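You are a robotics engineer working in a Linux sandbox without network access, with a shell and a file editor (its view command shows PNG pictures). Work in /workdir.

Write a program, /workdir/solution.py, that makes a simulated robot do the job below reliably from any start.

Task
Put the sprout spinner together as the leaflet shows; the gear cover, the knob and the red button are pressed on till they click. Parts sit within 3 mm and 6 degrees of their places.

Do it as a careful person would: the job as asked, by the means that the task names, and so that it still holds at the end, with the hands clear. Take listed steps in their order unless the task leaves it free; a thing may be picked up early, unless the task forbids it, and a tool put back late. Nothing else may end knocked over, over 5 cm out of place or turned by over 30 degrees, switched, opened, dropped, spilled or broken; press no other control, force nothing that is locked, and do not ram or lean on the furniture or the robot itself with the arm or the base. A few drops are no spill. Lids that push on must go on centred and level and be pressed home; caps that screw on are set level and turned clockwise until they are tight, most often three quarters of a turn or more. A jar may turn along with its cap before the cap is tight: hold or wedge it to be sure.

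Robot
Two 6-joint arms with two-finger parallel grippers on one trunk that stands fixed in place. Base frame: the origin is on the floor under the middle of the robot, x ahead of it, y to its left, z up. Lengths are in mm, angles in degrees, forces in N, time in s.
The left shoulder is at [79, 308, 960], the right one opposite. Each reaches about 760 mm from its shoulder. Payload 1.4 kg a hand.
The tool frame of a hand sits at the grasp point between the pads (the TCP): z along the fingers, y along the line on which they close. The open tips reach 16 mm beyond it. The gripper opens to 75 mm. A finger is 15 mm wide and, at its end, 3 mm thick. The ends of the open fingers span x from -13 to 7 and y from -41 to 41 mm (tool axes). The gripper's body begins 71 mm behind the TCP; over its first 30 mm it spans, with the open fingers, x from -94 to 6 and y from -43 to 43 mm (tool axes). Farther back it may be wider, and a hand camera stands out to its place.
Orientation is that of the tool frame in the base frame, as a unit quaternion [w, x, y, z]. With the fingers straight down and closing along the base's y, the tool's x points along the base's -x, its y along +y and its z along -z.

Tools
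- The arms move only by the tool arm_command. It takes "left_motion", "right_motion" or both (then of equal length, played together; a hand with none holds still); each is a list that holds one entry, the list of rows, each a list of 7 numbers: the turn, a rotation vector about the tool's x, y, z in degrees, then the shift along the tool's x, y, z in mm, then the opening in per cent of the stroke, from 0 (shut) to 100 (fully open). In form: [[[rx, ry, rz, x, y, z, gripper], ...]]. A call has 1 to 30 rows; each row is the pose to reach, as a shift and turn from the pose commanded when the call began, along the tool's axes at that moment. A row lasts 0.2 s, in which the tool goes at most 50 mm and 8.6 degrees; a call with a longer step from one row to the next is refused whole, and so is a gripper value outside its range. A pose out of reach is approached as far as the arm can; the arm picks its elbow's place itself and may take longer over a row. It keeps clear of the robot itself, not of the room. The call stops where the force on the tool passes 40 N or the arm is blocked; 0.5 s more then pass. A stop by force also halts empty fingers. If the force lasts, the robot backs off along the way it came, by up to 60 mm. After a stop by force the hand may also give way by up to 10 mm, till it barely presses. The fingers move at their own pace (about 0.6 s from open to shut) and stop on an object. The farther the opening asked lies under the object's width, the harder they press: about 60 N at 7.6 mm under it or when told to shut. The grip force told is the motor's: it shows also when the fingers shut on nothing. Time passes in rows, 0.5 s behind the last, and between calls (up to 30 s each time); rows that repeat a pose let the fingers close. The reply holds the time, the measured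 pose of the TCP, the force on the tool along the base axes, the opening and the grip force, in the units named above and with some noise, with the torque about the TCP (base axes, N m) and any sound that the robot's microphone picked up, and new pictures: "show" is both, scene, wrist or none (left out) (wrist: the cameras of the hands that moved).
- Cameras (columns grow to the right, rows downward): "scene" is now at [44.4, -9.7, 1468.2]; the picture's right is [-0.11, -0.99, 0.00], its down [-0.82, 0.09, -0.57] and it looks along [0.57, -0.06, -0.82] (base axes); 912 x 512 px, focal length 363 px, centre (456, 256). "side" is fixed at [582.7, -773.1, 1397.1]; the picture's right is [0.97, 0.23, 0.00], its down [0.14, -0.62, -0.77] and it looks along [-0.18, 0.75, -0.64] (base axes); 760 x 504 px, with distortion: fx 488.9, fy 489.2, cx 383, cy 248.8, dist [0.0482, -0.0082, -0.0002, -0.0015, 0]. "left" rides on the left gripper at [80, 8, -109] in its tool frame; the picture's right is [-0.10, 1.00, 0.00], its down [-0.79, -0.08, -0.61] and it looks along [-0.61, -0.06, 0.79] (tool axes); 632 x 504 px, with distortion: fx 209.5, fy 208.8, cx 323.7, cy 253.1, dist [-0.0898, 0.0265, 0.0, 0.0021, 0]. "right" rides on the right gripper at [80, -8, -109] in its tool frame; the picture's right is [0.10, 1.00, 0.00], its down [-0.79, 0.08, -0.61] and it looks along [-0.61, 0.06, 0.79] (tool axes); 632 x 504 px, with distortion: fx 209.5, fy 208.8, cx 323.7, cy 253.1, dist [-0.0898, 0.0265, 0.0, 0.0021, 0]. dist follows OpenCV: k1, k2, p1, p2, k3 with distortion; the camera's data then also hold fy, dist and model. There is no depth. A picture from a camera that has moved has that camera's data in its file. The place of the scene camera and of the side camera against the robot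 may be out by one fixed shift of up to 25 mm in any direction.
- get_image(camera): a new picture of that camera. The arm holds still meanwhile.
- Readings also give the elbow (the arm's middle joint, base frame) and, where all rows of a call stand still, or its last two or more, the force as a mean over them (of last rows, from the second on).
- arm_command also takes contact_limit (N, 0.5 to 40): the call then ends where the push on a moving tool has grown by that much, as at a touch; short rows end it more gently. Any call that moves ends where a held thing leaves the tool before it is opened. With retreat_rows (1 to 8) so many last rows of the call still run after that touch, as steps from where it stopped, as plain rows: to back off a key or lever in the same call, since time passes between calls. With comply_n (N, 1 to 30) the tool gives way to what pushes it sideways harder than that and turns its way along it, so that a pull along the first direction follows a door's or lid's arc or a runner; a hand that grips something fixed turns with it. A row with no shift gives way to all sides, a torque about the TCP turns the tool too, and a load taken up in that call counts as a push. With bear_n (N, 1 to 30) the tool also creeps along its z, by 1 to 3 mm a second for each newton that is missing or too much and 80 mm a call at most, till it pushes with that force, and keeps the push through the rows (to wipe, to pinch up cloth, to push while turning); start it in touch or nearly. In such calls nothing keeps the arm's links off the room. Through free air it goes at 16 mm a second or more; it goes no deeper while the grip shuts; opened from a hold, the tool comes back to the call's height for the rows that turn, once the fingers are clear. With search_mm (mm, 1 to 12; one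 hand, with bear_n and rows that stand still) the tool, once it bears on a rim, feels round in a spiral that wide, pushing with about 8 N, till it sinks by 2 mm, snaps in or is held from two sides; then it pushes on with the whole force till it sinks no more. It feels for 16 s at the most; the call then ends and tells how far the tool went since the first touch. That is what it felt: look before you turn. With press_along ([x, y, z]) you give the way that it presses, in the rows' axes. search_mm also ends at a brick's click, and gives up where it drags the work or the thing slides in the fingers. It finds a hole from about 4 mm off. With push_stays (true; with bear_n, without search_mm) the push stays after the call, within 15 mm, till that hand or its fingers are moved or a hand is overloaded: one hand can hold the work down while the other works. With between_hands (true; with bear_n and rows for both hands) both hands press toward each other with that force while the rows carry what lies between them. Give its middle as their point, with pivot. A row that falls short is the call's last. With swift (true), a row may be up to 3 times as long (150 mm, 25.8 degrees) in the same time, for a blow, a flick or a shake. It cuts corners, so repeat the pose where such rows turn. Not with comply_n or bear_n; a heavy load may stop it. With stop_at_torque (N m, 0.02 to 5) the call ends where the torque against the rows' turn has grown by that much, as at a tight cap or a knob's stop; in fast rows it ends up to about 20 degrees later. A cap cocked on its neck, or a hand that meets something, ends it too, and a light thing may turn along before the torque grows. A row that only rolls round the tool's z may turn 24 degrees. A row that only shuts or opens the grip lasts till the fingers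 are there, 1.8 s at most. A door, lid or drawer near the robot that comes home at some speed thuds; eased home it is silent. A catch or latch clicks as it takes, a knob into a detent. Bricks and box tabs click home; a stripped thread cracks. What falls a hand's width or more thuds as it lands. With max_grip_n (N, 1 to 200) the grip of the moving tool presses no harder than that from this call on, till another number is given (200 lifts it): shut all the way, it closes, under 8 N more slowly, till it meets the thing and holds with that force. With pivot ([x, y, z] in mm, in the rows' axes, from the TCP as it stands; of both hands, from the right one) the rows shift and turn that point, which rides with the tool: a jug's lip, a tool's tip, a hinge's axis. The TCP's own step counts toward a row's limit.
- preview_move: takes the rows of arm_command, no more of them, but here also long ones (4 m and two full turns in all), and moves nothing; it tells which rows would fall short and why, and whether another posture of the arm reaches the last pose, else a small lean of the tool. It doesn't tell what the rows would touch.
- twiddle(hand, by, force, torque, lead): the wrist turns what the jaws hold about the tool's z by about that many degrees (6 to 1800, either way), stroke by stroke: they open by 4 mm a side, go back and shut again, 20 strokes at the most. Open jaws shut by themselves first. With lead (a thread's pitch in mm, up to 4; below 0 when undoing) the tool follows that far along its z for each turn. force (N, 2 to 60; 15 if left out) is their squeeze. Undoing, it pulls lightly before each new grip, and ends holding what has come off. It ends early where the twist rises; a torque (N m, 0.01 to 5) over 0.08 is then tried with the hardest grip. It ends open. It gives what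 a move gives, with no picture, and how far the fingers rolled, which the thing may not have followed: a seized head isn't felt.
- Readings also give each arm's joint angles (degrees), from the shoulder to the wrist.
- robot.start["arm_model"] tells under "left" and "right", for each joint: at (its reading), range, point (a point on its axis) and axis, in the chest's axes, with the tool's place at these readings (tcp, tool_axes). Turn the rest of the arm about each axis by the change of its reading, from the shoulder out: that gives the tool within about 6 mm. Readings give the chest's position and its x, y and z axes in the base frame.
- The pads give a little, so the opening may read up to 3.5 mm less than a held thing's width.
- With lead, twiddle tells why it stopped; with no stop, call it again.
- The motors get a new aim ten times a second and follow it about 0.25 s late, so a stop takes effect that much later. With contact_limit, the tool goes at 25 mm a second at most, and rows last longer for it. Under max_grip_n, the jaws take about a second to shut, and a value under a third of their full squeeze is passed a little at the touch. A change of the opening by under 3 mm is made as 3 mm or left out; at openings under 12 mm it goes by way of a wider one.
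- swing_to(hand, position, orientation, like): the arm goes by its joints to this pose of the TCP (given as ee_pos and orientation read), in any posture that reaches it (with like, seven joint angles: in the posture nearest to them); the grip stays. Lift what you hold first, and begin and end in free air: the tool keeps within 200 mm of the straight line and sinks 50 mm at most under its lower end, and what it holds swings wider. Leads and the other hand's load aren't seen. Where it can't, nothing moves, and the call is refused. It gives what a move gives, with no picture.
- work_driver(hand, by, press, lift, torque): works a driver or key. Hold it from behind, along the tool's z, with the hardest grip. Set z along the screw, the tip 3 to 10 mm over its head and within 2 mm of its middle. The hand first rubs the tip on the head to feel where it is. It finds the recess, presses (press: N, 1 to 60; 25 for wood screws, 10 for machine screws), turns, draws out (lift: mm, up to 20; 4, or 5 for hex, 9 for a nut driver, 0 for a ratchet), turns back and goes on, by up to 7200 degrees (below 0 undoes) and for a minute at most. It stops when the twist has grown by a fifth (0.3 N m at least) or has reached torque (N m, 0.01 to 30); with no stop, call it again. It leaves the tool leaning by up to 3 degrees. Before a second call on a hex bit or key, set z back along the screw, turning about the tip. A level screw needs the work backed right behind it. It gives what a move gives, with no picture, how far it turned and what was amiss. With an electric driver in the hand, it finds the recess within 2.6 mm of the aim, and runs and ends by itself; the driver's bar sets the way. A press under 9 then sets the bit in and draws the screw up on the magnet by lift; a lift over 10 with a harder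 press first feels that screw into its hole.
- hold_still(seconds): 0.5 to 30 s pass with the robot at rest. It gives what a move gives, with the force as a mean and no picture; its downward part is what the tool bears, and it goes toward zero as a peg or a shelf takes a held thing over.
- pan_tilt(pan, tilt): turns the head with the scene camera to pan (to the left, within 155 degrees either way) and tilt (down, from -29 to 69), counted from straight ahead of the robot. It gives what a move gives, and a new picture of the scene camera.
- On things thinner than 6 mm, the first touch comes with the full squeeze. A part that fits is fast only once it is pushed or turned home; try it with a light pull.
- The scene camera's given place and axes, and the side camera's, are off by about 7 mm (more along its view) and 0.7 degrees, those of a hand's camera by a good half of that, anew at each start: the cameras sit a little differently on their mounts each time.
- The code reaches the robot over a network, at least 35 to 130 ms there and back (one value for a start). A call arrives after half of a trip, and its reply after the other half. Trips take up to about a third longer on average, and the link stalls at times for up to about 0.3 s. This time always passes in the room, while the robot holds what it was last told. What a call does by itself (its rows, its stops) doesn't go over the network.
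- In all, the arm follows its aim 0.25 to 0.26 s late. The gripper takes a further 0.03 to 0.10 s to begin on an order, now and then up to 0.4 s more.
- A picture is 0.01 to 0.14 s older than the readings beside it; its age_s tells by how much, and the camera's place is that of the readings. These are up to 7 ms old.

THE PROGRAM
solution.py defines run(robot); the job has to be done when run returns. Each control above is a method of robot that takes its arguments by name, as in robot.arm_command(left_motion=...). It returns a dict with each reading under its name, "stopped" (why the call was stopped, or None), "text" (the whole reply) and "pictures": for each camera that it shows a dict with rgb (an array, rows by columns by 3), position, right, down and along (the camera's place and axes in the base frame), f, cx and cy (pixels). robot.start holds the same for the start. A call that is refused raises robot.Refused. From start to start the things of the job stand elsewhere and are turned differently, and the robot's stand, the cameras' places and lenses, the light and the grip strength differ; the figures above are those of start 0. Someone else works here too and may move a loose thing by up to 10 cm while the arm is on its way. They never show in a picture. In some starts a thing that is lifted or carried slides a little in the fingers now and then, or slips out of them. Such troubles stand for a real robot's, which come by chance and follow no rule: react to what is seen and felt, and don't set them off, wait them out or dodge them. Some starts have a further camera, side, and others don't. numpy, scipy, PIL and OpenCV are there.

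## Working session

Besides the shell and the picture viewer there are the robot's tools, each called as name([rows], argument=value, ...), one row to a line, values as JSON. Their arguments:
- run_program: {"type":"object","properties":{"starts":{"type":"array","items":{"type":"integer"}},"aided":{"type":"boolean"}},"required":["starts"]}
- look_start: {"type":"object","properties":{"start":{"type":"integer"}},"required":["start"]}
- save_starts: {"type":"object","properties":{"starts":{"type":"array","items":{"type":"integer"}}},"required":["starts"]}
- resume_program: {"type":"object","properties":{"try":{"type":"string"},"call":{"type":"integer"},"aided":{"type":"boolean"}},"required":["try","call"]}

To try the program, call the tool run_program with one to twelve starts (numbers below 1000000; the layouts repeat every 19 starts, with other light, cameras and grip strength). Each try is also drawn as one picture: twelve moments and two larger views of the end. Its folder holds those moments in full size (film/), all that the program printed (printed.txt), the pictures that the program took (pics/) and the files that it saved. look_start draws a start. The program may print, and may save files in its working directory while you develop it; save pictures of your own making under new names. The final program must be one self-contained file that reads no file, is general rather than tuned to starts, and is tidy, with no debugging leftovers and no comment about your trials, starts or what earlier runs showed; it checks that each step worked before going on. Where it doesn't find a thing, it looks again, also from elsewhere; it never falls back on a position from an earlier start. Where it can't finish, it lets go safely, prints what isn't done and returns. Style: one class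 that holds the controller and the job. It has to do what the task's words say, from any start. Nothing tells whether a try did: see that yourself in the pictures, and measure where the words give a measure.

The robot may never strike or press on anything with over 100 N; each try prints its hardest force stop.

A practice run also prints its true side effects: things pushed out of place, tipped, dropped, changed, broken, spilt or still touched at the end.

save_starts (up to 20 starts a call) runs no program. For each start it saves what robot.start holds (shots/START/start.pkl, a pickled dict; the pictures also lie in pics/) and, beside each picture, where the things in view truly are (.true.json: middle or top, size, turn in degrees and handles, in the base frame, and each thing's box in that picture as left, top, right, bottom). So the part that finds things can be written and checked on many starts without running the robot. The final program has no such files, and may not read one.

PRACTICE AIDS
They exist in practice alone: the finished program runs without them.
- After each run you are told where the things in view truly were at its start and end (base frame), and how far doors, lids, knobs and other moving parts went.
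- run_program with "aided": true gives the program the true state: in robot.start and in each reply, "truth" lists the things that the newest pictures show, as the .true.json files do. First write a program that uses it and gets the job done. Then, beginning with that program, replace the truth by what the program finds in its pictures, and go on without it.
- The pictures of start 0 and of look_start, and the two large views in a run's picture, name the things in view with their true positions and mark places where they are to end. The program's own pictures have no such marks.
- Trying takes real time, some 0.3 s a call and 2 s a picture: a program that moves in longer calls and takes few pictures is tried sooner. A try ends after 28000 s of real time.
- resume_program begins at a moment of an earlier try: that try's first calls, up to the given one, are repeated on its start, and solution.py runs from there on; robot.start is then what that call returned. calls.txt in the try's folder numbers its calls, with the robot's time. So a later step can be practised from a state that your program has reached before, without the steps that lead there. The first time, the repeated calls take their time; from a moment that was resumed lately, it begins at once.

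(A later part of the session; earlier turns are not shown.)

```bash
cd /workdir && cat src/g_seeing.py
```

```text
    # ------------------------------------------------------------ seeing

    def shoot(self, camera):
        """A view from the last reply's picture, or a new one; its camera's pose stays in the filter for a while."""
        if camera not in (self.reply.get("pictures") or {}):
            reply = self.robot.get_image(camera=camera)
            self.listen(reply)
            self.reply = {**self.reply, "pictures": reply["pictures"]}
        view = make_view(self.reply["pictures"].pop(camera))
        view.tints = tint_masks(view.image, self.white.setdefault(camera, white_level(view.image)))
        view.frame = self.views.pop(0).frame if len(self.views) == len(VIEWS) else VIEWS[len(self.views)]
        view.side, view.hand = camera, []
        self.attach(view.frame, None, like=camera + " camera")
        if camera in self.arms:
            tool, width = self.at(camera, camera + " camera"), self.arms[camera].width
            view.hand = [(self.fingers[s], tool @ shift(y=s * width / 2)) for s in (-1, 1)] + [(self.palm, tool)]
        self.views.append(view)
        return view

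    def around(self, view, name):
        """What else may stand before or behind a thing in a view."""
        others = [(self.parts[other].shape, self.at(other, view.frame)) for other in sorted(self.known - {name})]
        board = self.at("board", view.frame)
        return view.hand + others + [(self.ring, board)] + [(self.board, board @ shift(z=-1.5))] * (name != "board")

    def match(self, view, name, extra=0.0, guess=None):
        """Fits a thing's edges to a view from where it is believed or guessed to be; None where too little of it shows."""
        shape = self.board if name == "board" else self.parts[name].shape
        prior, J = self.relative(name, view.frame)
        others, up = self.around(view, name), self.at(view.frame)[2, :3]
        distance, radius = norm(apply(prior, (shape.low + shape.high) / 2)), norm(shape.high - shape.low) / 3
        pixel, sight = distance / view.focal[0], twice(turn_onto(UP, prior[:3, 3]))
        tilt = 0.1 + 0.3 * pixel / radius / DEG
        floor = sight @ doubt(0.08 + 0.15 * pixel, 0.2 + 0.3 * pixel * distance / radius, tilt, tilt) @ sight.T
        spread = J @ self.P @ J.T + floor
        T, near = (prior, spread + extra) if guess is None else (guess, extra)
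        middle = T
        for search in (True, False):
            edges = expected_edges(view, shape, T, others, up)
            if edges.trust.sum() < 12 or edges.shown < 0.2 and name not in ("bowl", *self.placed):
                return None
            fit = fit_edges(view, edges, T, middle, near, search)
            T = fit.T
        soften = np.linalg.inv(np.eye(6) + fit.told @ floor)
        fit.told, fit.pull = soften @ fit.told, soften @ fit.pull
        fit.surprise = gap(T, prior) @ np.linalg.solve(spread, gap(T, prior))
        fit.cover = self.coverage(view, name, T, others)
        fit.good = fit.quality * min(fit.cover / 0.7, 1) > 0.11 and fit.cover > 0.25
        return fit

    def showing(self, view, name, T, mask, hiding):
        """A mask's values at those points of a part's bulk at T that nothing hides."""
        X = apply(T, self.parts[name].inner)
        X = X[in_picture(view, X)]
        for shape, at in hiding:
            Y = apply(inv(at), X - 3 * unit(X))
            X = X[np.isinf(first_hit(shape, Y, np.broadcast_to(inv(at)[:3, 3], Y.shape)))]
        return sample(mask.astype(np.float32), project(view, X)[None])[0] if len(X) else np.zeros(0)

    def coverage(self, view, name, T, others):
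        """The share of a part's unhidden bulk at T that shows the part's colour."""
        if name == "board" or self.parts[name].tint == "white":
            return 1.0
        tint, glass = self.parts[name].tint, [(self.glass, self.at(bowl, view.frame)) for bowl in self.known & {"bowl"}]
        values = self.showing(view, name, T, view.tints[tint] | view.tints["shade"] & (tint == "grey"), others + glass)
        return values.mean() if len(values) > 8 else 1.0

    def bare(self, view, name):
        """The share of a part's bulk at which a view shows bare wood instead."""
        values = self.showing(view, name, self.at(name, view.frame), view.tints["warm"], self.around(view, name))
        return values.sum() / max(len(values), 100)

    def track(self, view, name, slip=None):
        """Updates the belief from a view. slip is how far the thing may have moved unnoticed, in the room's axes."""
        fit = self.match(view, name)
        if slip is not None:
            camera = twice(self.at(view.frame))
            wide = self.match(view, name, camera.T @ slip @ camera)
            if wide and wide.good and wide.surprise > 16 and (not fit or not fit.good or fit.surprise > 25
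                                                              or wide.quality > 1.25 * fit.quality):
                parent = twice(self.at(self.nodes[name].parent))
                self.loosen(name, parent.T @ slip @ parent)
                fit, wide.surprise = wide, 0
        if fit and fit.good and fit.surprise < 30:
            self.absorb(name, view.frame, fit.T, fit.told, fit.pull)
            return fit
        return None

    def look(self, side, but=()):
        """A hand's picture, in which the board and the nearest large parts tell where that hand truly is."""
        view = self.shoot(side)
        large = [name for name in self.known if name not in but and name != self.arms[side].held
                 and self.parts[name].radius > 45 and self.nodes[name].parent == "board"]
        for name in ["board"] + sorted(large, key=lambda name: norm(self.at(name, view.frame)[:3, 3]))[:2]:
            self.track(view, name)
        return view

    def calibrate_mount(self, side):
        """Finds where the camera sits on its hand from the outline of the fingers."""
        view = self.shoot(side)
        prior, J = self.relative(side, side + " camera")
        fit = fit_edges(view, finger_edges(self.arms[side].width), prior, prior, J @ self.P @ J.T)
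        soften = np.linalg.inv(np.eye(6) + fit.told @ doubt(0.15, 0.4, 0.15, 0.1))
        if fit.quality > 0.4:
            self.absorb(side, side + " camera", fit.T, soften @ fit.told, soften @ fit.pull)
        return fit

    def find_board(self, view):
        prior, J = self.relative("board", view.frame)
        spread = J @ self.P @ J.T + doubt(2, 2, 0.2, 0.2)
        near = np.linalg.inv(np.linalg.inv(spread) + np.linalg.inv(doubt(6, 10, 1.2, 0.8)))
        fit = self.match(view, "board", near, fit_board(view, prior, spread))
        if fit and fit.quality > 0.25:
            self.absorb("board", view.frame, fit.T, fit.told, fit.pull)
            return True
        return False

    def free_mask(self, view, name):
        """The pixels of a part's colour; those that the fingers or another known thing may account for count less."""
        part = self.parts[name]
        mask, free = view.tints[part.tint], np.ones(view.image.shape[:2], np.float32)
        bodies = [(other == "bowl", 0.6 * (self.parts[other].tint != part.tint),
                   apply(self.at(other, view.frame), self.parts[other].hull)) for other in self.known - {name}]
        bodies += [(False, 0.6 * (part.tint != "grey"), apply(T, shape.corners)) for shape, T in view.hand[:2]]
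        for _, share, X in sorted(bodies, key=lambda body: (body[0], norm(body[2].mean(0))), reverse=True):
            if (X[:, 2] > 15).all():
                outline = cv2.convexHull(project(view, X).astype(np.int32))
                cv2.polylines(cv2.fillConvexPoly(free, outline, share), [outline], True, share, 3)
        return mask * free

    def spot(self, view, name, tried=(), level=0.0):
        """The likeliest place of a part's middle at this level, in the board's frame, leaving out the places tried."""
        part = self.parts[name]
        places, score = patch_scores(view, self.free_mask(view, name), self.at("board", view.frame) @ shift(z=level),
                                     part.tint == "white", *part.spot)
        for place in tried:
            score[norm(places[..., :2] - place[:2]) < part.spot[0] + 20] = -1
        return places.reshape(-1, 3)[score.argmax()] + (level + part.centre[2]) * UP if score.max() > 0.12 else None

    def viewpoint(self, side, point, size, swing, slant, least=0):
        """A free tool pose from which the camera sees a thing well, about swing degrees off the arm's own heading."""
        radial, options = heading(point - self.arms[side].links[0][:3, 3]), []
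        mount, near = self.nodes[side + " camera"].value[:3, 3], max(least, 45 + 1.5 * size)
        for turn, steep, below, far in product(range(-60, 61, 15), (-16, -8, 0, 8, 24), range(10, 43, 8), (0, 15, 30, 50, 80, 130)):
            if below + (size + 5) / (near + far) / DEG < 54:
                sight = aimed(point, radial + swing + turn, min(slant + steep, 70)) @ shift(z=-near - far)
                T = sight @ pose(rot([0, (37.6 - below) * DEG, 0])) @ shift(*-mount)
                options.append(((turn / 20) ** 2 + (steep / 8) ** 2 + ((below - 18) / 20) ** 2 + far / 12, T))
        costs, poses = map(np.array, zip(*options))
        poses = poses[np.argsort(costs)]
        poses = poses[slack(self.arms[side], self.joints(side, poses)) > 3]
        if not len(poses):
            raise Mishap("a place is out of sight")
        for T in poses[self.room(side, poses, 75) > 12]:
            line = point + np.outer(np.arange(size + 10, 150, 3), unit(apply(T, mount) - point))
            if self.distances(line, near=point).min() > min(size, 8):
                return T
        return poses[self.room(side, poses, 75).argmax()]

    def turn_by(self, views, name, mark):
        """Tells from teeth, squares, ears or holes how a part is turned about its own axis."""
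        shape, spins = mark
        sums, blur = np.zeros((len(spins), 2)), 1.6 if self.parts[name].tint == "white" else 0.8
        for view in views:
            T, others, up = self.at(name, view.frame), self.around(view, name), self.at(view.frame)[2, :3]
            for k, spin in enumerate(spins):
                edges = expected_edges(view, shape, T @ pose(rz(spin)), others, up, limit=160)
                if len(edges.P):
                    sums[k] += edge_support(view, edges, T @ pose(rz(spin)), blur)
        scores = sums[:, 0] / (sums[:, 1] + 0.3 * sums[:, 1].mean() + 1)
        self.nodes[name].value = self.nodes[name].value @ pose(rz(spins[scores.argmax()]))
        return scores

    def rest(self, name):
        """A part that stands about upright on the board or the table, and leans on nothing, does so exactly."""
        T, part = self.at(name, "board"), self.parts[name]
        level = 0.0 if apply(T, part.cloud)[:, 2].mean() > part.centre[2] - BOARD[2] / 2 else -BOARD[2]
        flat = pose(turn_onto(T[:3, 2], UP) @ T[:3, :3], (*T[:2, 3], level))
        if angle(T[:3, 2], UP) < 14 and abs(apply(T, part.cloud) - apply(flat, part.cloud))[:, 2].mean() < 3.5:
            self.assume(name, "board", flat, doubt(1e3, 0.3, 0.2, 1e3))

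    def guesses(self, views, name, point):
        """Poses that a part near this point may have: as last seen, upright, or as the outline of its colour suggests."""
        part, normals, offsets = self.parts[name], [], []
        found = [self.at(name, "board")] if name in self.known else []
        if part.tint == "white":
            return found + [shift(*point - part.centre)]
        for view in views:
            camera = self.at(view.frame, "board")
            planes = outline_planes(view, self.free_mask(view, name) > 0, apply(inv(camera), point), part.radius)
            if planes is None:
                return found
            normals.append(planes @ camera[:3, :3].T)
            offsets.append(normals[-1] @ camera[:3, 3])
        fits = fit_outlines(part, np.vstack(normals), np.concatenate(offsets))
        return found + [T for misfit, T in fits if misfit < 1.25 * fits[0][0] + 0.15 or T[2, 2] > 0.98]

    def lookalikes(self, name, T):
        """Poses near T, each with its doubt: lying flat on the board or table, and for a long part rolled or end for end."""
        part = self.parts[name]
        middle = apply(T, part.centre)
        for roll, end in product(range(0, 360, 45), (0, 180)) if len(part.lies) > 1 else ():
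            yield pose(T[:3, :3] @ rot([roll * DEG, 0, 0]) @ rz(end), middle) @ shift(*-part.centre), doubt(2.5, 2.5, 5, 5)
        for roll, end in product({sign * lie for sign in (-1, 1) for lie in part.lies}, (0, 180)):
            flat = pose(rz(heading(T[:, 0]) + end) @ rot([roll * DEG, 0, 0]), middle) @ shift(*-part.centre)
            level = -BOARD[2] * (abs(middle[:2]) > BOARD[:2]).any()
            yield raised(flat, level - apply(flat, part.hull)[:, 2].min()), doubt(5, 1, 2.5, 6)

    def identify(self, views, name, point):
        """Settles a part's pose from views of a point in the board's frame; False where it isn't there."""
        belief, part = (self.P.copy(), dict(self.nodes)), self.parts[name]

        def refit(T, covariance):
            self.P, self.nodes = belief[0].copy(), dict(belief[1])
            self.add(name, "board", T, covariance)
            fits = [self.track(view, name) for view in views]
            return sum(fit.quality * min(fit.cover / 0.85, 1) for fit in fits if fit) / len(views)

        def trial(T, covariance=doubt(2.5, 2.5, 5, 5)):
            if part.tint == "white":
                refit(T, doubt(5, 1, 0.5, 1))
                self.turn_by(views, name, part.key)
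                T, covariance = self.nodes[name].value, doubt(4, 1, 1, 3)
            quality = refit(T, covariance)
            T, afloat = self.nodes[name].value, self.distances(apply(self.at(name), part.cloud), (name,)).min()
            steady = any(abs(angle(T[:3, 2], UP) - lie) < 11 for lie in part.lies)
            return quality * (1.25 if steady else 1) / (1 + (afloat / 8) ** 2), T

        merit, T = max(map(trial, self.guesses(views, name, point)), key=itemgetter(0), default=(0, None))
        for _ in range(2):
            if part.tint != "white" and 0 < merit < 0.7:
                merit, T = max((merit, T), *(trial(*guess) for guess in self.lookalikes(name, T)), key=itemgetter(0))
        if merit < 0.1:
            self.P, self.nodes = belief
            return False
        if part.key and part.tint != "white":
            self.add(name, "board", T, 0)
            self.turn_by(views, name, part.key)
            T = self.nodes[name].value
        refit(T, doubt(1.5, 1.5, 3, 2))
        self.rest(name)
        self.known.add(name)
        return merit
```

```bash
cd /workdir && cat src/i_job.py
```

```text
    # ------------------------------------------------------------ finding the parts

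    def get_ready(self):
        """Calibrates cameras and arms on the board, and notes where everything lies."""
        self.add("board", None, shift(520, 0, 750), doubt(90, 50, 0.01, 7))
        for side in SIDES:
            self.park(side, show="wrist")
            self.calibrate_mount(side)
            self.grip(side, 45, show="wrist")
            self.calibrate_mount(side)
            self.arms[side].opening = 75
        for pan, tilt in ((0, 56), (0, 66), (20, 50), (-20, 50)):
            self.command(self.robot.pan_tilt, pan=pan, tilt=tilt)
            self.add("scene camera", None, make_view(self.reply["pictures"]["scene"]).told, doubt(16, 16, 0.8, 0.8))
            scene = self.shoot("scene")
            if self.find_board(scene):
                break
        else:
            raise Mishap("the board is not in sight")
        places = {}
        for name in sorted(self.parts, key=lambda name: -self.parts[name].spot[0]):
            place = self.spot(scene, name)
            if place is not None:
                places[name] = place
                self.add(name, "board", shift(*place - self.parts[name].centre), doubt(6, 6, 5, 5))
                self.known.add(name)
        for side, sign in SIDES.items():
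            views, board = [], self.at("board")
            for x, y, z, yaw, pitch in ((-170, 330, 200, -5, 10), (-120, 260, 140, 20, 14), (-110, 110, 150, -30, 12)):
                self.travel(side, aimed(apply(board, (x, sign * y, z)), sign * yaw, pitch), show="wrist")
                views.append(self.shoot(side))
                self.find_board(views[-1])
            for name, place in places.items():
                if (place[1] > 0) == (sign > 0) and self.parts[name].radius > 30:
                    self.identify(views, name, place)
            self.park(side)
        return True

    def side_for(self, point):
        """The nearest empty hand."""
        return list(self.arms)[(self.arm_distances(point) + [1e3 * bool(arm.held) for arm in self.arms.values()]).argmin()]

    def clear_other(self, side):
        self.park(next(other for other in SIDES if other != side))

    def view_from(self, side, *where, but=()):
        self.clear_other(side)
        self.travel(side, self.viewpoint(side, *where), 75, show="wrist")
        return self.look(side, but)

    def view_twice(self, name, point, but):
        """Views of a part at a point in the board's frame, from two sides."""
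        where = apply(self.at("board"), point)
        side = self.side_for(where)
        return [self.view_from(side, where, self.parts[name].radius, swing * SIDES[side], 42, 135, but=but) for swing in (30, -30)]

    def examine(self, name, point):
        return self.identify(self.view_twice(name, point, (name,)), name, point)

    def read_square(self, name):
        """Looks closely from two sides at how a part's square is turned."""
        (height, slant), side, views = SQUARES[name], self.side_for(self.at(name)[:3, 3]), []
        for swing in (-22, 22):
            views.append(self.view_from(side, apply(self.at(name), height * UP), 12, swing * SIDES[side], slant, but=(name,)))
            self.track(views[-1], name)
        self.turn_by(views, name, self.parts[name].square)

    def overview(self, camera):
        if camera == "scene":
            for side in SIDES:
                self.park(side)
            return self.shoot(camera)
        self.clear_other(camera)
        sign = SIDES[camera]
        self.travel(camera, aimed(apply(self.at("board"), (-60, 230 * sign, 230)), -25 * sign, 0), show="wrist")
        return self.look(camera)

    def find(self, name):
        """Finds a loose part where it was last seen, or else anywhere on the table or on another part."""
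        part, tried = self.parts[name], []
        if name in self.known:
            if self.examine(name, apply(self.at(name, "board"), part.centre)):
                return
            self.known.discard(name)
        for camera in ("scene", "scene", *SIDES, "scene", *SIDES):
            view = self.overview(camera)
            place = self.spot(view, name, tried)
            if place is not None:
                tried.append(place)
                sight = place + np.outer(np.arange(210, 20, -3), unit(self.at(view.frame, "board")[:3, 3] - place))
                higher = sight[self.distances(apply(self.at("board"), sight)) < min(part.centre[2], 10)][:1]
                if any(self.examine(name, point) for point in [*higher[:part.tint != "white"], place]):
                    return
        raise Mishap(f"the {name} is not to be seen")

    def find_stack(self):
        """Finds the bowl again with all that it holds, by the topmost wide part and by the lugs."""
        stack = ["bowl", *self.placed]
        top = [name for name in stack if self.parts[name].radius > 55][-1]
        was, tried = self.at("bowl", "board"), []
        for camera in (None, "scene", *SIDES):
            place = apply(self.at(top, "board"), self.parts[top].centre)
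            if camera:
                view = self.overview(camera)
                self.known -= set(stack)
                place = self.spot(view, top, tried, self.at(top, "board")[2, 3])
                self.known |= set(stack)
                if place is None:
                    continue
                tried.append(place)
            self.add("bowl", "board", pose(was, (*place[:2], was[2, 3])), doubt(6, 0.3, 0.2, 3))
            views = self.view_twice(top, place, stack)
            if all([self.track(view, top) for view in views]):
                self.turn_by(views, "bowl", self.parts["bowl"].key)
                self.loosen("bowl", doubt(1, 0, 0, 2))
                self.stack_lost = not all([self.see_stack(view) for view in views])
                if not self.stack_lost:
                    return
        self.add("bowl", "board", was, doubt(2, 0.3, 0.2, 2))
        raise Mishap("the bowl is not to be seen")

    # ------------------------------------------------------------ handling a part

    def see_load(self, side, view):
        """Tracks the held part, which may have slid or turned between the pads; where it is hidden, the grip has to tell."""
        arm, tool = self.arms[side], self.at(side)
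        name, pad = arm.held, apply(tool, PAD)
        axes = carry(self.at(name)[:3, 3] - pad) @ twice(tool)
        swing = 8 if self.parts[name].symmetry or self.parts[name].radius > 20 else 1
        slip = axes @ np.diag([3, 0.6, 3, 2 * DEG, swing * DEG, 2 * DEG]) ** 2 @ axes.T
        if arm.width < arm.gripped / 2 - 1:
            return False
        fit = self.match(view, name)
        if not fit and abs(arm.width - arm.gripped) < 1:
            return True
        if not fit or not fit.good or fit.quality < 0.6 * arm.quality:
            camera, down = self.at(view.frame), tool[:3, 1] * tool[2, 1] - UP
            fits = [self.match(view, name, twice(camera).T @ slip @ twice(camera),
                               inv(camera) @ pose(rot(tool[:3, 1] * turn * DEG), pad + slide * down) @ shift(*-pad) @ self.at(name))
                    for turn in (range(-45, 46, 15) if swing > 1 else [0]) for slide in (0, 7, 14, 21)]
            best = max((fit for fit in fits if fit and fit.good), key=lambda fit: fit.quality, default=None)
            if best and best.surprise > 16 and best.quality > 1.3 * (fit.quality if fit else 0) + 0.06:
                self.add(name, side, self.at(view.frame, side) @ best.T, twice(tool).T @ slip @ twice(tool))
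        fit = self.track(view, name, slip)
        arm.quality = fit.quality if fit else arm.quality
        return fit is not None

    def check_load(self, side, view):
        if not self.see_load(side, view):
            raise Mishap(f"the {self.arms[side].held} is not in the hand as it should be")

    def take(self, name, plan):
        side, hold, arm = plan.side, plan.hold, self.arms[plan.side]
        arm.tried.setdefault(name, []).append(self.at(name) @ hold["tool"])
        self.clear_other(side)
        self.travel(side, raised(self.at(name) @ hold["tool"], 26), hold["opening"], show="wrist")
        if not self.track(self.look(side, but=(name,)), name, doubt(4, 0.3, 1, 4)):
            raise Mishap(f"the {name} is no longer where it was")
        self.settle(side, raised(self.at(name) @ hold["tool"], 15), PAD, 0.8)
        if not self.track(self.shoot(side), name):
            raise Mishap(f"the {name} is no longer where it was")
        goal = self.at(name) @ hold["tool"]
        if self.miss(side, raised(goal, 15), PAD) > 1.5:
            self.settle(side, raised(goal, 15), PAD, 0.8)
        if self.descend(side, self.at(side)[2, 3] - goal[2, 3], 3) > 3:
            self.lift(side, 25, 4)
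            raise Mishap(f"the fingers met something on their way to the {name}")
        self.attach(name, side)
        self.grip(side, 0, show="wrist")
        arm.held, arm.hold, arm.gripped = name, hold, arm.width
        if not -4.5 < arm.width - hold["width"] < 3:
            self.let_go(side)
            raise Mishap(f"the fingers did not close on the {name}")
        self.loosen(name, np.diag([0.5, 2, 0.3, 1.5 * DEG, 1 * DEG, 2 * DEG]) ** 2)
        axes = twice(hold["tool"])
        self.assume(side, name, hold["tool"], axes @ np.diag([1e3, 0.4, 1e3, 3 * DEG, 1e3, 1e3]) ** 2 @ axes.T)
        fit = self.track(self.shoot(side), name)
        arm.quality = fit.quality if fit else 0.0
        self.lift(side, 18, 5, show="wrist")
        self.loosen(name, doubt(0.15, 0.15, 0.7, 0.7))
        self.check_load(side, self.shoot(side))

    def tool_for(self, side, T, height):
        """The tool pose at which the held part is this high over T, provided that its grip lets it get down to T."""
        arm = self.arms[side]
        tool = T @ self.at(side, arm.held)
        if slack(arm, self.joints(side, tool)) < -1.4 or self.room(side, tool[None], arm.width, load=False)[0] < -3:
            raise Mishap(f"the {arm.held} cannot get to its place in this grip")
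        return raised(tool, height)

    def let_go(self, side, spare=9):
        """Eases off, opens the fingers a little and takes them up and away."""
        arm = self.arms[side]
        self.ease(side)
        name, arm.held = arm.held, None
        self.attach(name, "board")
        self.grip(side, np.clip(arm.width + spare, 14, 75))
        self.lift(side, 28, 6)

    def set_down(self, side, goal):
        """Puts the held part on the board."""
        name = self.arms[side].held
        self.travel(side, self.tool_for(side, goal, 30), show="wrist")
        seen = self.see_load(side, self.look(side))
        if seen:
            self.settle(side, self.tool_for(side, goal, 12), PAD, 2.0)
        self.descend(side, self.at(name)[2, 3] - goal[2, 3] + (0.5 if seen else 10), 2.5, 7)
        self.let_go(side, 10 if goal[2, 2] > 0.99 else 16)
        self.loosen(name, doubt(1.5, 1.5, 3, 3))
        self.rest(name)

    def move(self, name, plan):
        if plan is None:
            raise Mishap(f"no way to take the {name}")
        self.take(name, plan)
        self.set_down(plan.side, plan.goal)

    def put_back(self, side, anyhow=False):
        """Leaves the held part on the board, or else right under the hand, and notes where it may have fallen."""
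        arm = self.arms[side]
        name, hold = arm.held, np.array([arm.hold])
        hold["tool"] = self.at(side, name)
        if arm.width > arm.gripped / 2 - 1:
            plan = None if anyhow else self.plan_lying(side, name, hold)
            if plan:
                return self.set_down(side, plan.goal)
            self.regain(side)
            self.descend(side, self.at(name, "board")[2, 3] + 30, 4, 8)
        self.let_go(side, 16)
        T = self.at(name)
        fall = next(d for d in range(0, 900, 3) if self.distances(apply(raised(T, -d), self.parts[name].cloud), (name,)).min() < 1)
        self.add(name, "board", inv(self.at("board")) @ raised(T, -fall), doubt(5, 5, 5, 5))

    def recover(self):
        """Frees the hands after a mishap, and makes sure of the bowl's place."""
        for attempt in range(6):
            try:
                if self.stack_lost:
                    self.stack_lost = False
                    self.find_stack()
                for side, arm in self.arms.items():
                    if arm.held in self.clicked:
                        self.let_go(side)
                    elif arm.held:
                        self.put_back(side, anyhow=attempt > 2)
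                return
            except Mishap as mishap:
                print(mishap)

    def persist(self, tries, step, *arguments):
        """Repeats a step till it gives True."""
        for _ in range(tries):
            try:
                if step(*arguments):
                    return True
            except Mishap as mishap:
                print(mishap)
                self.recover()
        return False

    # ------------------------------------------------------------ fitting a part

    def see_stack(self, view):
        """Tracks what is already put together, as far as it shows; False where it isn't in its place."""
        fits = [self.track(view, name) for name in ["lid"] * ("lid" in self.placed) + ["bowl"]]
        if not any(fit and fit.quality > 0.2 for fit in fits):
            return False
        for name in self.placed:
            if name != "lid" and HIDDEN_BY.get(name) not in self.placed:
                self.track(view, name, doubt(0.4, 0.4, 4, 10) if name == "crank" else None)
        return True

    def see_both(self, side):
        view = self.look(side, but=("bowl",))
        self.stack_lost = not self.see_stack(view)
        if self.stack_lost:
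            raise Mishap("the bowl is no longer where it was")
        self.check_load(side, view)

    def height(self, name):
        """How high a part is over its seat."""
        return (self.at(name, SEATS[name].on) - SEATS[name].T)[2, 3]

    def sits(self, name, height=3.0):
        T = inv(SEATS[name].T) @ self.at(name, SEATS[name].on)
        lean = angle(T[:3, 2], UP) - 60 / self.parts[name].radius - SEATS[name].droop
        return T[2, 3] < height and norm(T[:3, 3]) < height + 3 and lean < height

    def press_home(self, side, name):
        """Presses ever harder on a part till it clicks."""
        for force in (9, 15, 21, 24.5):
            if name not in self.clicked:
                self.press(side, force)
        return name in self.clicked

    def note_seated(self, name):
        place = SEATS[name]
        sag = shift(7) @ pose(rot([0, place.droop * DEG, 0])) @ shift(-7)
        self.add(name, place.on, place.T @ pose(rz(heading(self.at(name, place.on)[:, 0]))) @ sag,
                 doubt(0.3, 0.3, 0.3 + place.droop / 4, 2))

    def work_in(self, side, attempt):
        """Lowers the lined-up part, then twists, shoves and presses till it is home; False where it stays out."""
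        name = self.arms[side].held
        place = SEATS[name]

        def twist():
            degrees = place.twist * (1 + min(attempt, 1))
            self.swivel(side, self.at(name)[:3, 3], degrees * np.sin(np.linspace(0, 2 * np.pi, 12 + int(0.75 * degrees))))

        def stir():
            self.stir(side, (self.at(place.on) @ place.T - self.at(name))[:3, 3], 2.5 + attempt / 2)

        def is_down(height):
            self.sink(side)
            self.loosen("bowl", doubt(0.5, 0.01, 0.01, 0.4))
            self.loosen(name, doubt(0.2, 0.2, 1, 1))
            self.see_both(side)
            return self.sits(name, height)

        self.glide(side, -(self.height(name) - max(place.entry - 4, 0)) * UP, 1.5)
        down = is_down(1.5)
        for step in [twist] * bool(place.twist) + [lambda: self.press(side, 6), stir] + [twist] * bool(place.twist):
            if not down:
                step()
                down = name in self.clicked or is_down(place.down)
        return self.press_home(side, name) if down and place.click else down

    def point_crank(self, side):
        """Turns the crank, by its hub or its knob, till it points at the button's post as in the leaflet."""
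        held, axis = self.arms[side].held, self.at("large gear")[:3, 3]
        self.ease(side)
        if held == "crank":
            off = wrap(180 - heading(self.at("crank", "lid")[:, 0]))
            ends = [0, off + np.copysign(SHAFT_PLAY, off), off - np.copysign(SHAFT_PLAY, off), off]
            self.swivel(side, axis, np.concatenate([np.linspace(a, b, 6 + int(abs(b - a) / 2)) for a, b in zip(ends, ends[1:])]))
            return
        for attempt in range(4):
            off = wrap(180 - heading((self.at("knob", "lid") - SEATS["large gear"].T)[:3, 3]))
            if abs(off) < 2.5 or attempt == 3:
                break
            self.swivel(side, axis, np.linspace(0, off, 6 + int(abs(off) / 2)))
        crank = self.nodes["crank"]
        crank.value = pose(rz(180 - off - heading(self.at("crank", "lid")[:, 0]))) @ crank.value

    def insert(self, side, planned):
        """Lines the held part up over its seat, works it in and leaves it there."""
        arm = self.arms[side]
        name, place = arm.held, SEATS[arm.held]

        def above(height):
            seat = max((T for T, _ in self.seats(name)), key=lambda T: T[:3, 0] @ planned[:3, 0])
            return self.tool_for(side, seat, height)

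        self.travel(side, above(place.entry + 22), show="wrist")
        for attempt in range(3):
            self.see_both(side)
            for _ in range(3):
                point = self.at(name, side)[:3, 3]
                self.settle(side, above(place.entry + 4), point, 0.35)
                self.see_both(side)
                if self.miss(side, above(0), point) < 0.6:
                    break
            if self.work_in(side, attempt):
                break
            self.lift(side, place.entry + 10 - self.height(name), 3)
            self.regain(side)
        else:
            raise Mishap(f"the {name} does not go onto its seat")
        if name in ("crank", "knob"):
            self.point_crank(side)
        self.let_go(side)
        self.note_seated(name)

    def check_seated(self, side, name):
        point = apply(self.at(name), self.parts[name].centre)
        view = self.view_from(side, point, max(self.parts[name].radius, 35), 0, 45, but=("bowl",))
        self.see_stack(view)
        return self.track(view, name, doubt(2, 4, 4, 4)) and self.sits(name)

    # ------------------------------------------------------------ the steps

    def bring_bowl(self, shifted):
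        """Works toward a place for the bowl where both arms reach it from above; True once it stands there."""
        self.find("bowl")
        now, awkward = self.arm_distances(self.at("bowl")[:3, 3]).max(), self.cover_cost(self.at("bowl")) > 6
        light = [name for name in sorted(self.known) if self.parts[name].radius < 60 and shifted.count(name) < 2]
        spots, margin = self.free_spots("bowl", 58, without=light)
        apart = {name: norm(apply(self.at(name), self.parts[name].hull)[:, :2] - spots[:, None, :2]).min(1) for name in light}
        reach, edge = self.arm_distances(spots).max(0), apply(inv(self.at("board")), spots)[:, 0] < 65 - BOARD[0]
        best = (np.maximum(reach - 490, 0) ** 2 / 400 + 1.5 * edge + 1e3 * (margin < 8)
                + sum(2 * (distance < 100) for distance in apart.values())).argmin()
        if now < max(532, reach[best] + 15) and not awkward or margin[best] < 8:
            return True
        bowls = np.array([pose(rz(spin), spots[best]) for spin in range(0, 360, 15)])
        goals = list(zip(bowls, 2 * self.cover_cost(bowls)))
        in_the_way = [name for name in light if apart[name][best] < 100]
        plan = None if in_the_way else self.plan("bowl", goals)
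        if plan:
            in_the_way = [name for name in light if apart[name][best] < 150 and self.boxed_in(name, plan.goal)]
        for name in in_the_way:
            shifted.append(name)
            self.find(name)
            self.move(name, self.plan_detour(name, [], avoid=spots[best]))
        if not in_the_way:
            self.move("bowl", plan or self.plan_detour("bowl", goals))
        return False

    def fit(self, name):
        """Puts a part on its seat, or first down on the board where the grip has to change; True once it sits."""
        if name not in self.clicked:
            self.find(name)
        if name in self.clicked or not SEATS[name].click and self.sits(name):
            self.note_seated(name)
            return True
        if name in TURNED_AS and norm(self.at(name, "bowl")[:2, 3]) > 110:
            self.read_square(TURNED_AS[name])
        if name in SQUARES:
            self.read_square(name)
        goals = self.seats(name)
        plan = self.plan(name, goals)
        if plan is None or plan.cost > 9:
            detour = self.plan_detour(name, goals)
            if plan is None or detour and detour.cost + 4 < plan.cost:
                self.move(name, detour)
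                return False
        self.take(name, plan)
        self.insert(plan.side, plan.goal)
        if not SEATS[name].click and not self.check_seated(plan.side, name):
            raise Mishap(f"the {name} does not seem to sit right")
        return True

    def withdraw(self):
        for side, arm in self.arms.items():
            if arm.held:
                self.let_go(side)
            self.park(side)
        return True

    def run(self):
        if self.persist(3, self.get_ready):
            self.persist(12, self.bring_bowl, [])
            if "bowl" in self.known:
                self.assemble()
        self.persist(3, self.withdraw)
        for name in list(SEATS)[len(self.placed):]:
            print(f"not done: the {name} is not on its seat")

    def assemble(self):
        for name in list(SEATS)[len(self.placed):]:
            if not self.persist(12, self.fit, name):
                return
            self.placed.append(name)


def run(robot):
    Assembler(robot).run()
```

```bash
cd /workdir && cat src/h_planning.py
```

```text
    # ------------------------------------------------------------ planning

    def distances(self, X, without=(), near=None):
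        """How far points in the room are from the table, the leaflet behind it and all known things."""
        Y = apply(inv(self.at("board")), X)
        beyond = np.maximum(abs(Y[..., :2]) - BOARD[:2], 0)
        room = np.where(beyond.any(-1), np.hypot(norm(beyond), np.maximum(Y[..., 2], 0)), Y[..., 2])
        room = np.minimum.reduce([room, Y[..., 2] + BOARD[2], 240 + np.maximum(Y[..., 2], 0) / 4 - Y[..., 0], 590 - abs(Y[..., 1])])
        bodies = [(self.parts[name].field, self.at(name)) for name in self.known if name not in without]
        for field, T in bodies + [(self.ring_field, self.at("board"))]:
            middle = apply(T, (field.low + field.high) / 2)
            if near is None or norm((middle - near)[:2]) > 20:
                close = (abs(X - middle) < abs(T[:3, :3]) @ (field.high - field.low) / 2).all(-1)
                room[close] = np.minimum(room[close], value_at(field, apply(inv(T), X[close])))
        return room

    def clearance(self, cloud, poses, without):
        """For each tool pose, the least room beyond what the points of a cloud need."""
        least = [np.zeros(0)]
        for first in range(0, len(poses), 100):
            T = poses[first:first + 100]
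            X = cloud[:, :3] @ T[:, :3, :3].transpose(0, 2, 1) + T[:, None, :3, 3]
            least.append((self.distances(X, without) - cloud[:, 3]).min(1))
        return np.concatenate(least)

    def room(self, side, poses, *openings, load=True):
        """The clearance of the hand, and of what it holds, at each tool pose."""
        cloud, held = hand_cloud(*openings), self.arms[side].held
        if held and load:
            points = apply(self.at(held, side), self.parts[held].cloud)
            cloud = np.vstack([cloud, np.c_[points, np.zeros(len(points))]])
        return self.clearance(cloud, poses, (held,))

    def holds(self, name):
        """The grips on a part in which the hand stays clear of the part itself, and nothing stops the fingers early."""
        part = self.parts[name]

        def clear(hold):
            wide, narrow = clouds[hold["opening"]], clouds[max(hold["width"], 12) + 4]
            return ((value_at(part.field, apply(hold["tool"], wide[:, :3])) - wide[:, 3]).min() > 0.9
                    and value_at(part.field, apply(hold["tool"], narrow[:, :3])).min() > 0)

        if not hasattr(part, "sifted"):
            clouds = {width: hand_cloud(width) for width in {*part.holds["opening"], *np.maximum(part.holds["width"], 12) + 4}}
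            part.sifted, part.holds = True, part.holds[[clear(hold) for hold in part.holds]]
        return part.holds

    def reach_cost(self, side, poses):
        """The cost of tool poses by the arm's ease and the tool's slant; inf where it can't go straight down to them."""
        left = np.minimum(*(slack(self.arms[side], self.joints(side, raised(poses, h)), 8) for h in (0, 40)))
        slant = np.arccos(np.clip(-poses[..., 2, 2], -1, 1)) / DEG
        return np.where(left > 1, (np.maximum(14 - left, 0) / 7) ** 2 + ((slant - 15) / 20) ** 2, np.inf)

    def room_cost(self, poses, name, *openings):
        """The cost of tool poses by how narrow or blind they are; inf where the hand would touch something on its way down."""
        cloud = hand_cloud(*openings)
        low, high = (self.clearance(cloud, raised(poses, h), (name,)) for h in (0, 14))
        for h in range(26, 90, 12):
            some = (low > 0.4) & (high > 3) & (poses[:, 2, 3] + h < self.at("board")[2, 3] + 115)
            high[some] = np.minimum(high[some], self.clearance(cloud, raised(poses[some], h), (name,)))
        cost = (np.maximum(2 - low, 0) / 1.5) ** 2 + (np.maximum(9 - high, 0) / 4) ** 2
        return np.where((low > 0.4) & (high > 3), cost + 3 * (self.clearance(SIGHT, poses, (name,)) < 0), np.inf)

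    def takes(self, side, name):
        """The grips that a hand can make on a part as it lies, with their costs; those like one tried there cost more."""
        holds, T = self.holds(name).copy(), self.at(name)
        tools = T @ holds["tool"]
        holds["cost"] += self.reach_cost(side, tools)
        for tool in self.arms[side].tried.get(name, ()):
            holds["cost"] += 3 * ((tools[:, :3, :3] * tool[:3, :3]).sum((1, 2)) > 2.8) * (norm(tools[:, :3, 3] - tool[:3, 3]) < 25)
        for opening in set(holds["opening"]):
            some = np.isfinite(holds["cost"]) & (holds["opening"] == opening)
            holds["cost"][some] += self.room_cost(tools[some], name, opening, holds["width"][some].min(initial=75))
        return holds[np.isfinite(holds["cost"])]

    def best_pair(self, side, name, holds, goals, costs):
        """The cheapest of these grips with one of these poses of the part to end in, or None."""
        goals = np.broadcast_to(goals, (len(holds), np.shape(costs)[-1], 4, 4))
        total, best = holds["cost"][:, None] + costs, None
        i, j = np.nonzero(np.isfinite(total))
        ends = goals[i, j] @ holds["tool"][i]
        total = total[i, j] + self.reach_cost(side, ends)
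        order = np.argsort(total)[:min(np.isfinite(total).sum(), 3000)]
        for first in range(0, len(order), 60):
            some = order[first:first + 60]
            if best and total[some[0]] > best.cost:
                break
            for width in set(holds["width"][i[some]]):
                alike = some[holds["width"][i[some]] == width]
                cost = total[alike] + self.room_cost(ends[alike], name, width + 8, width)
                k = alike[cost.argmin()]
                if cost.min() < (best.cost if best else np.inf):
                    best = Record(cost=cost.min(), side=side, hold=holds[i[k]], goal=goals[i[k], j[k]])
        return best

    def plan(self, name, goals, firm=True):
        """The cheapest way to take a part as it lies and set it at one of the goals, (pose in the room, cost)."""
        poses, costs = map(np.array, zip(*goals))
        takes = {side: self.takes(side, name) for side in SIDES}
        return cheapest(self.best_pair(side, name, holds[holds["firm"] >= firm], poses, costs) for side, holds in takes.items())

    def seats(self, name):
        """The poses in the room at which a part sits right, each with a cost for differing from the leaflet."""
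        place = SEATS[name]
        T = self.at(place.on) @ place.T
        if name == "plate":
            spins = [(spin, 4.0 * (spin % 90 > 0)) for spin in range(0, 360, 15)]
        elif name == "lid":
            spins = [(spin, 7 * (1 - np.cos((heading(T[:, 0]) + spin + 20) * DEG))) for spin in (0, 180)]
        elif name == "small gear":
            T[:2, 3] = self.at("plate")[:2, 3]
            spins = [(heading(self.at("plate", "lid")[:, 0]) + spin, 0.0) for spin in range(0, 360, 90)]
        elif name == "large gear":
            meshing = LARGE_PITCH * (np.arange(22) - heading(self.at("small gear", "lid")[:, 0]) / SMALL_PITCH)
            spins = [(spin, (wrap(spin, 90) / 4) ** 2) for spin in meshing]
        elif name == "crank":
            off = 180 - heading(self.at("large gear", "lid")[:, 0])
            spins = [(spin, (abs(wrap(off - spin)) - abs(wrap(off, 90))) / 3) for spin in range(0, 360, 90)]
        else:
            spins = [(spin, 0.0) for spin in range(0, 360, 360 if self.parts[name].symmetry else 15)]
        return [(T @ pose(rz(spin)), cost) for spin, cost in spins]

    def cover_cost(self, bowls):
        """How hard it is to set the gear cover, which has the fewest grips, on bowls at these poses."""
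        tools = SEATS["lid"].T @ SEATS["gear cover"].T @ self.holds("gear cover")["tool"]
        sides = [self.side_for(self.at("gear cover")[:3, 3])] if "gear cover" in self.known else SIDES
        costs = [[self.reach_cost(side, bowls[..., None, :, :] @ pose(rz(spin)) @ tools).min(-1) for side in sides]
                 for spin in (0, 180)]
        return np.minimum(np.min(costs, 1).max(0), 30)

    def boxed_in(self, name, bowl):
        """Whether a part would be hard to take once the spinner stands at this pose of its bowl."""
        node = self.nodes["bowl"]
        was, node.value = node.value, inv(self.at("board")) @ raised(bowl, 25)
        easiest = min(self.takes(side, name)["cost"].min(initial=np.inf) for side in SIDES)
        node.value = was
        return easiest > 4

    def free_spots(self, name, border, without=()):
        """Places on the board, in the room's frame, and the margin that a part has at each however it is turned."""
        x, y = np.meshgrid(np.arange(border - BOARD[0], BOARD[0] - border, 12), np.arange(border - BOARD[1], BOARD[1] - border, 12))
        spots, part = apply(self.at("board"), np.c_[x.ravel(), y.ravel(), 0 * x.ravel()]), self.parts[name]
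        radius = 68 if name == "bowl" else norm(part.cloud[:, :2] - part.centre[:2]).max()
        room = norm(spots - apply(self.at("board"), RING.at)) - 14
        for other in self.known - {name, *without}:
            cloud = apply(self.at(other), self.parts[other].cloud[::3])
            room = np.minimum(room, norm(spots[:, None, :2] - cloud[:, :2]).min(1))
        return spots, room - radius

    def spare_spots(self, name, avoid=None):
        """Some places where a part can be left for a while, with costs for being far, narrow or close to the bowl's place."""
        part, chosen = self.parts[name], []
        spots, margin = self.free_spots(name, 60 if part.radius > 60 else 40)
        cost = norm((spots - self.at(name)[:3, 3])[:, :2]) / 250 + np.interp(margin, (-100, 4, 8, 18, 50), (900, 30, 3, 1, 0))
        cost += np.maximum(self.arm_distances(spots).min(0) - 440, 0) / 60
        for place in [self.at("bowl")[:3, 3]] * ("bowl" in self.known - {name}) + [avoid] * (avoid is not None):
            cost += np.interp(norm((spots - place)[:, :2]) - part.radius, (0, 85, 110, 160), (900, 30, 1.5, 0))
        for k in np.argsort(cost):
            if not chosen or cost[k] < 25 and norm(spots[chosen] - spots[k]).min() > 40 + 4 * cost[k]:
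                chosen.append(k)
        return spots[chosen[:30]], cost[chosen[:30]]

    def arm_distances(self, spots):
        return np.array([norm(spots[..., :2] - arm.links[0][:2, 3]) for arm in self.arms.values()])

    def onward_costs(self, side, name, starts, goals):
        """The cost of a hand taking a part from each of these poses to one of the goals."""
        holds, least = self.holds(name)[self.holds(name)["firm"]], np.full(len(starts), np.inf)
        poses, costs = map(np.array, zip(*goals[:None if self.parts[name].symmetry else 1]))
        ends = poses @ holds["tool"][:, None]
        total = holds["cost"][:, None] + costs + self.reach_cost(side, ends)
        i, j = np.unravel_index(np.argsort(total, axis=None)[:min(np.isfinite(total).sum(), 400)], total.shape)
        total = total[i, j] + self.room_cost(ends[i, j], name, holds["width"].max() + 8)
        tools = starts[:, None] @ holds["tool"][i]
        total = total + self.reach_cost(side, tools)
        for k in np.argsort(total, 1)[:, :6].T:
            some = np.nonzero(total[np.arange(len(k)), k] < least)[0]
            cost = total[some, k[some]] + self.room_cost(tools[some, k[some]], name, holds["opening"].max())
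            least[some] = np.minimum(least[some], cost)
        return least

    def plan_detour(self, name, goals, avoid=None):
        """A place and turn on the board for a part, from which one of the goals can be reached."""
        part, (spots, costs) = self.parts[name], self.spare_spots(name, avoid)
        spins = range(0, 360 if part.symmetry else 15, 15)
        mids = np.array([pose(rz(spin), spot) @ shift(*-part.centre[:2]) for spot in spots for spin in spins])
        costs = np.repeat(costs, len(spins))
        if goals:
            costs += np.minimum(*(self.onward_costs(side, name, mids, goals) for side in SIDES))
        if not part.symmetry:
            mids, costs = (mids[:, None] @ turns(2, np.arange(0, 360, 30) * DEG)).reshape(-1, 4, 4), np.repeat(costs, 12)
        good = np.argsort(costs)[:300]
        return (self.plan(name, list(zip(mids[good], costs[good])), firm=False)
                or cheapest(self.plan_lying(side, name, self.takes(side, name), avoid) for side in SIDES))

    def plan_lying(self, side, name, holds, avoid=None):
        """The cheapest way to leave a part on the board from one of these grips, as nearly upright as the hand can turn it."""
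        part, (spots, cost) = self.parts[name], self.spare_spots(name, avoid)
        from_edge = apply(inv(self.at("board")), spots)[:, 0] + BOARD[0]
        cost += abs(norm(spots[:, :2] - self.arms[side].links[0][:2, 3]) - 400) / 90 + np.maximum(75 - from_edge, 0) / 12
        spot, best = spots[cost.argmin()], None
        radial = heading(spot - self.arms[side].links[0][:3, 3])
        tools = np.array([aimed(spot, radial + yaw, pitch, roll) for yaw in range(-90, 91, 45)
                          for pitch in range(-60, 61, 5) for roll in range(-45, 46, 15)])
        for some in np.array_split(holds[np.argsort(holds["cost"])[:400]], 4):
            goals = tools @ np.linalg.inv(some["tool"])[:, None]
            tilt = np.arccos(np.clip(goals[..., 2, 2], -1, 1)) / DEG
            for T in (goals[i, j] for i, j in np.argwhere(tilt < 8)):
                T[:3, :3] = turn_onto(T[:3, 2], UP) @ T[:3, :3]
            goals[..., :3, 3] = spot - goals[..., :3, :3] @ part.centre
            goals[..., 2, 3] = spot[2] - np.min([goals[..., 2, :3] @ corner for corner in part.hull], 0)
            useful = tilt < max(angle(self.at(name)[:3, 2], UP) - 25, 8) + 180 * bool(self.arms[side].held)
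            costs = np.where(useful, (tilt > 8) * (6 + tilt), np.inf)
            best = cheapest([best, self.best_pair(side, name, some, goals, costs)])
        return best
```

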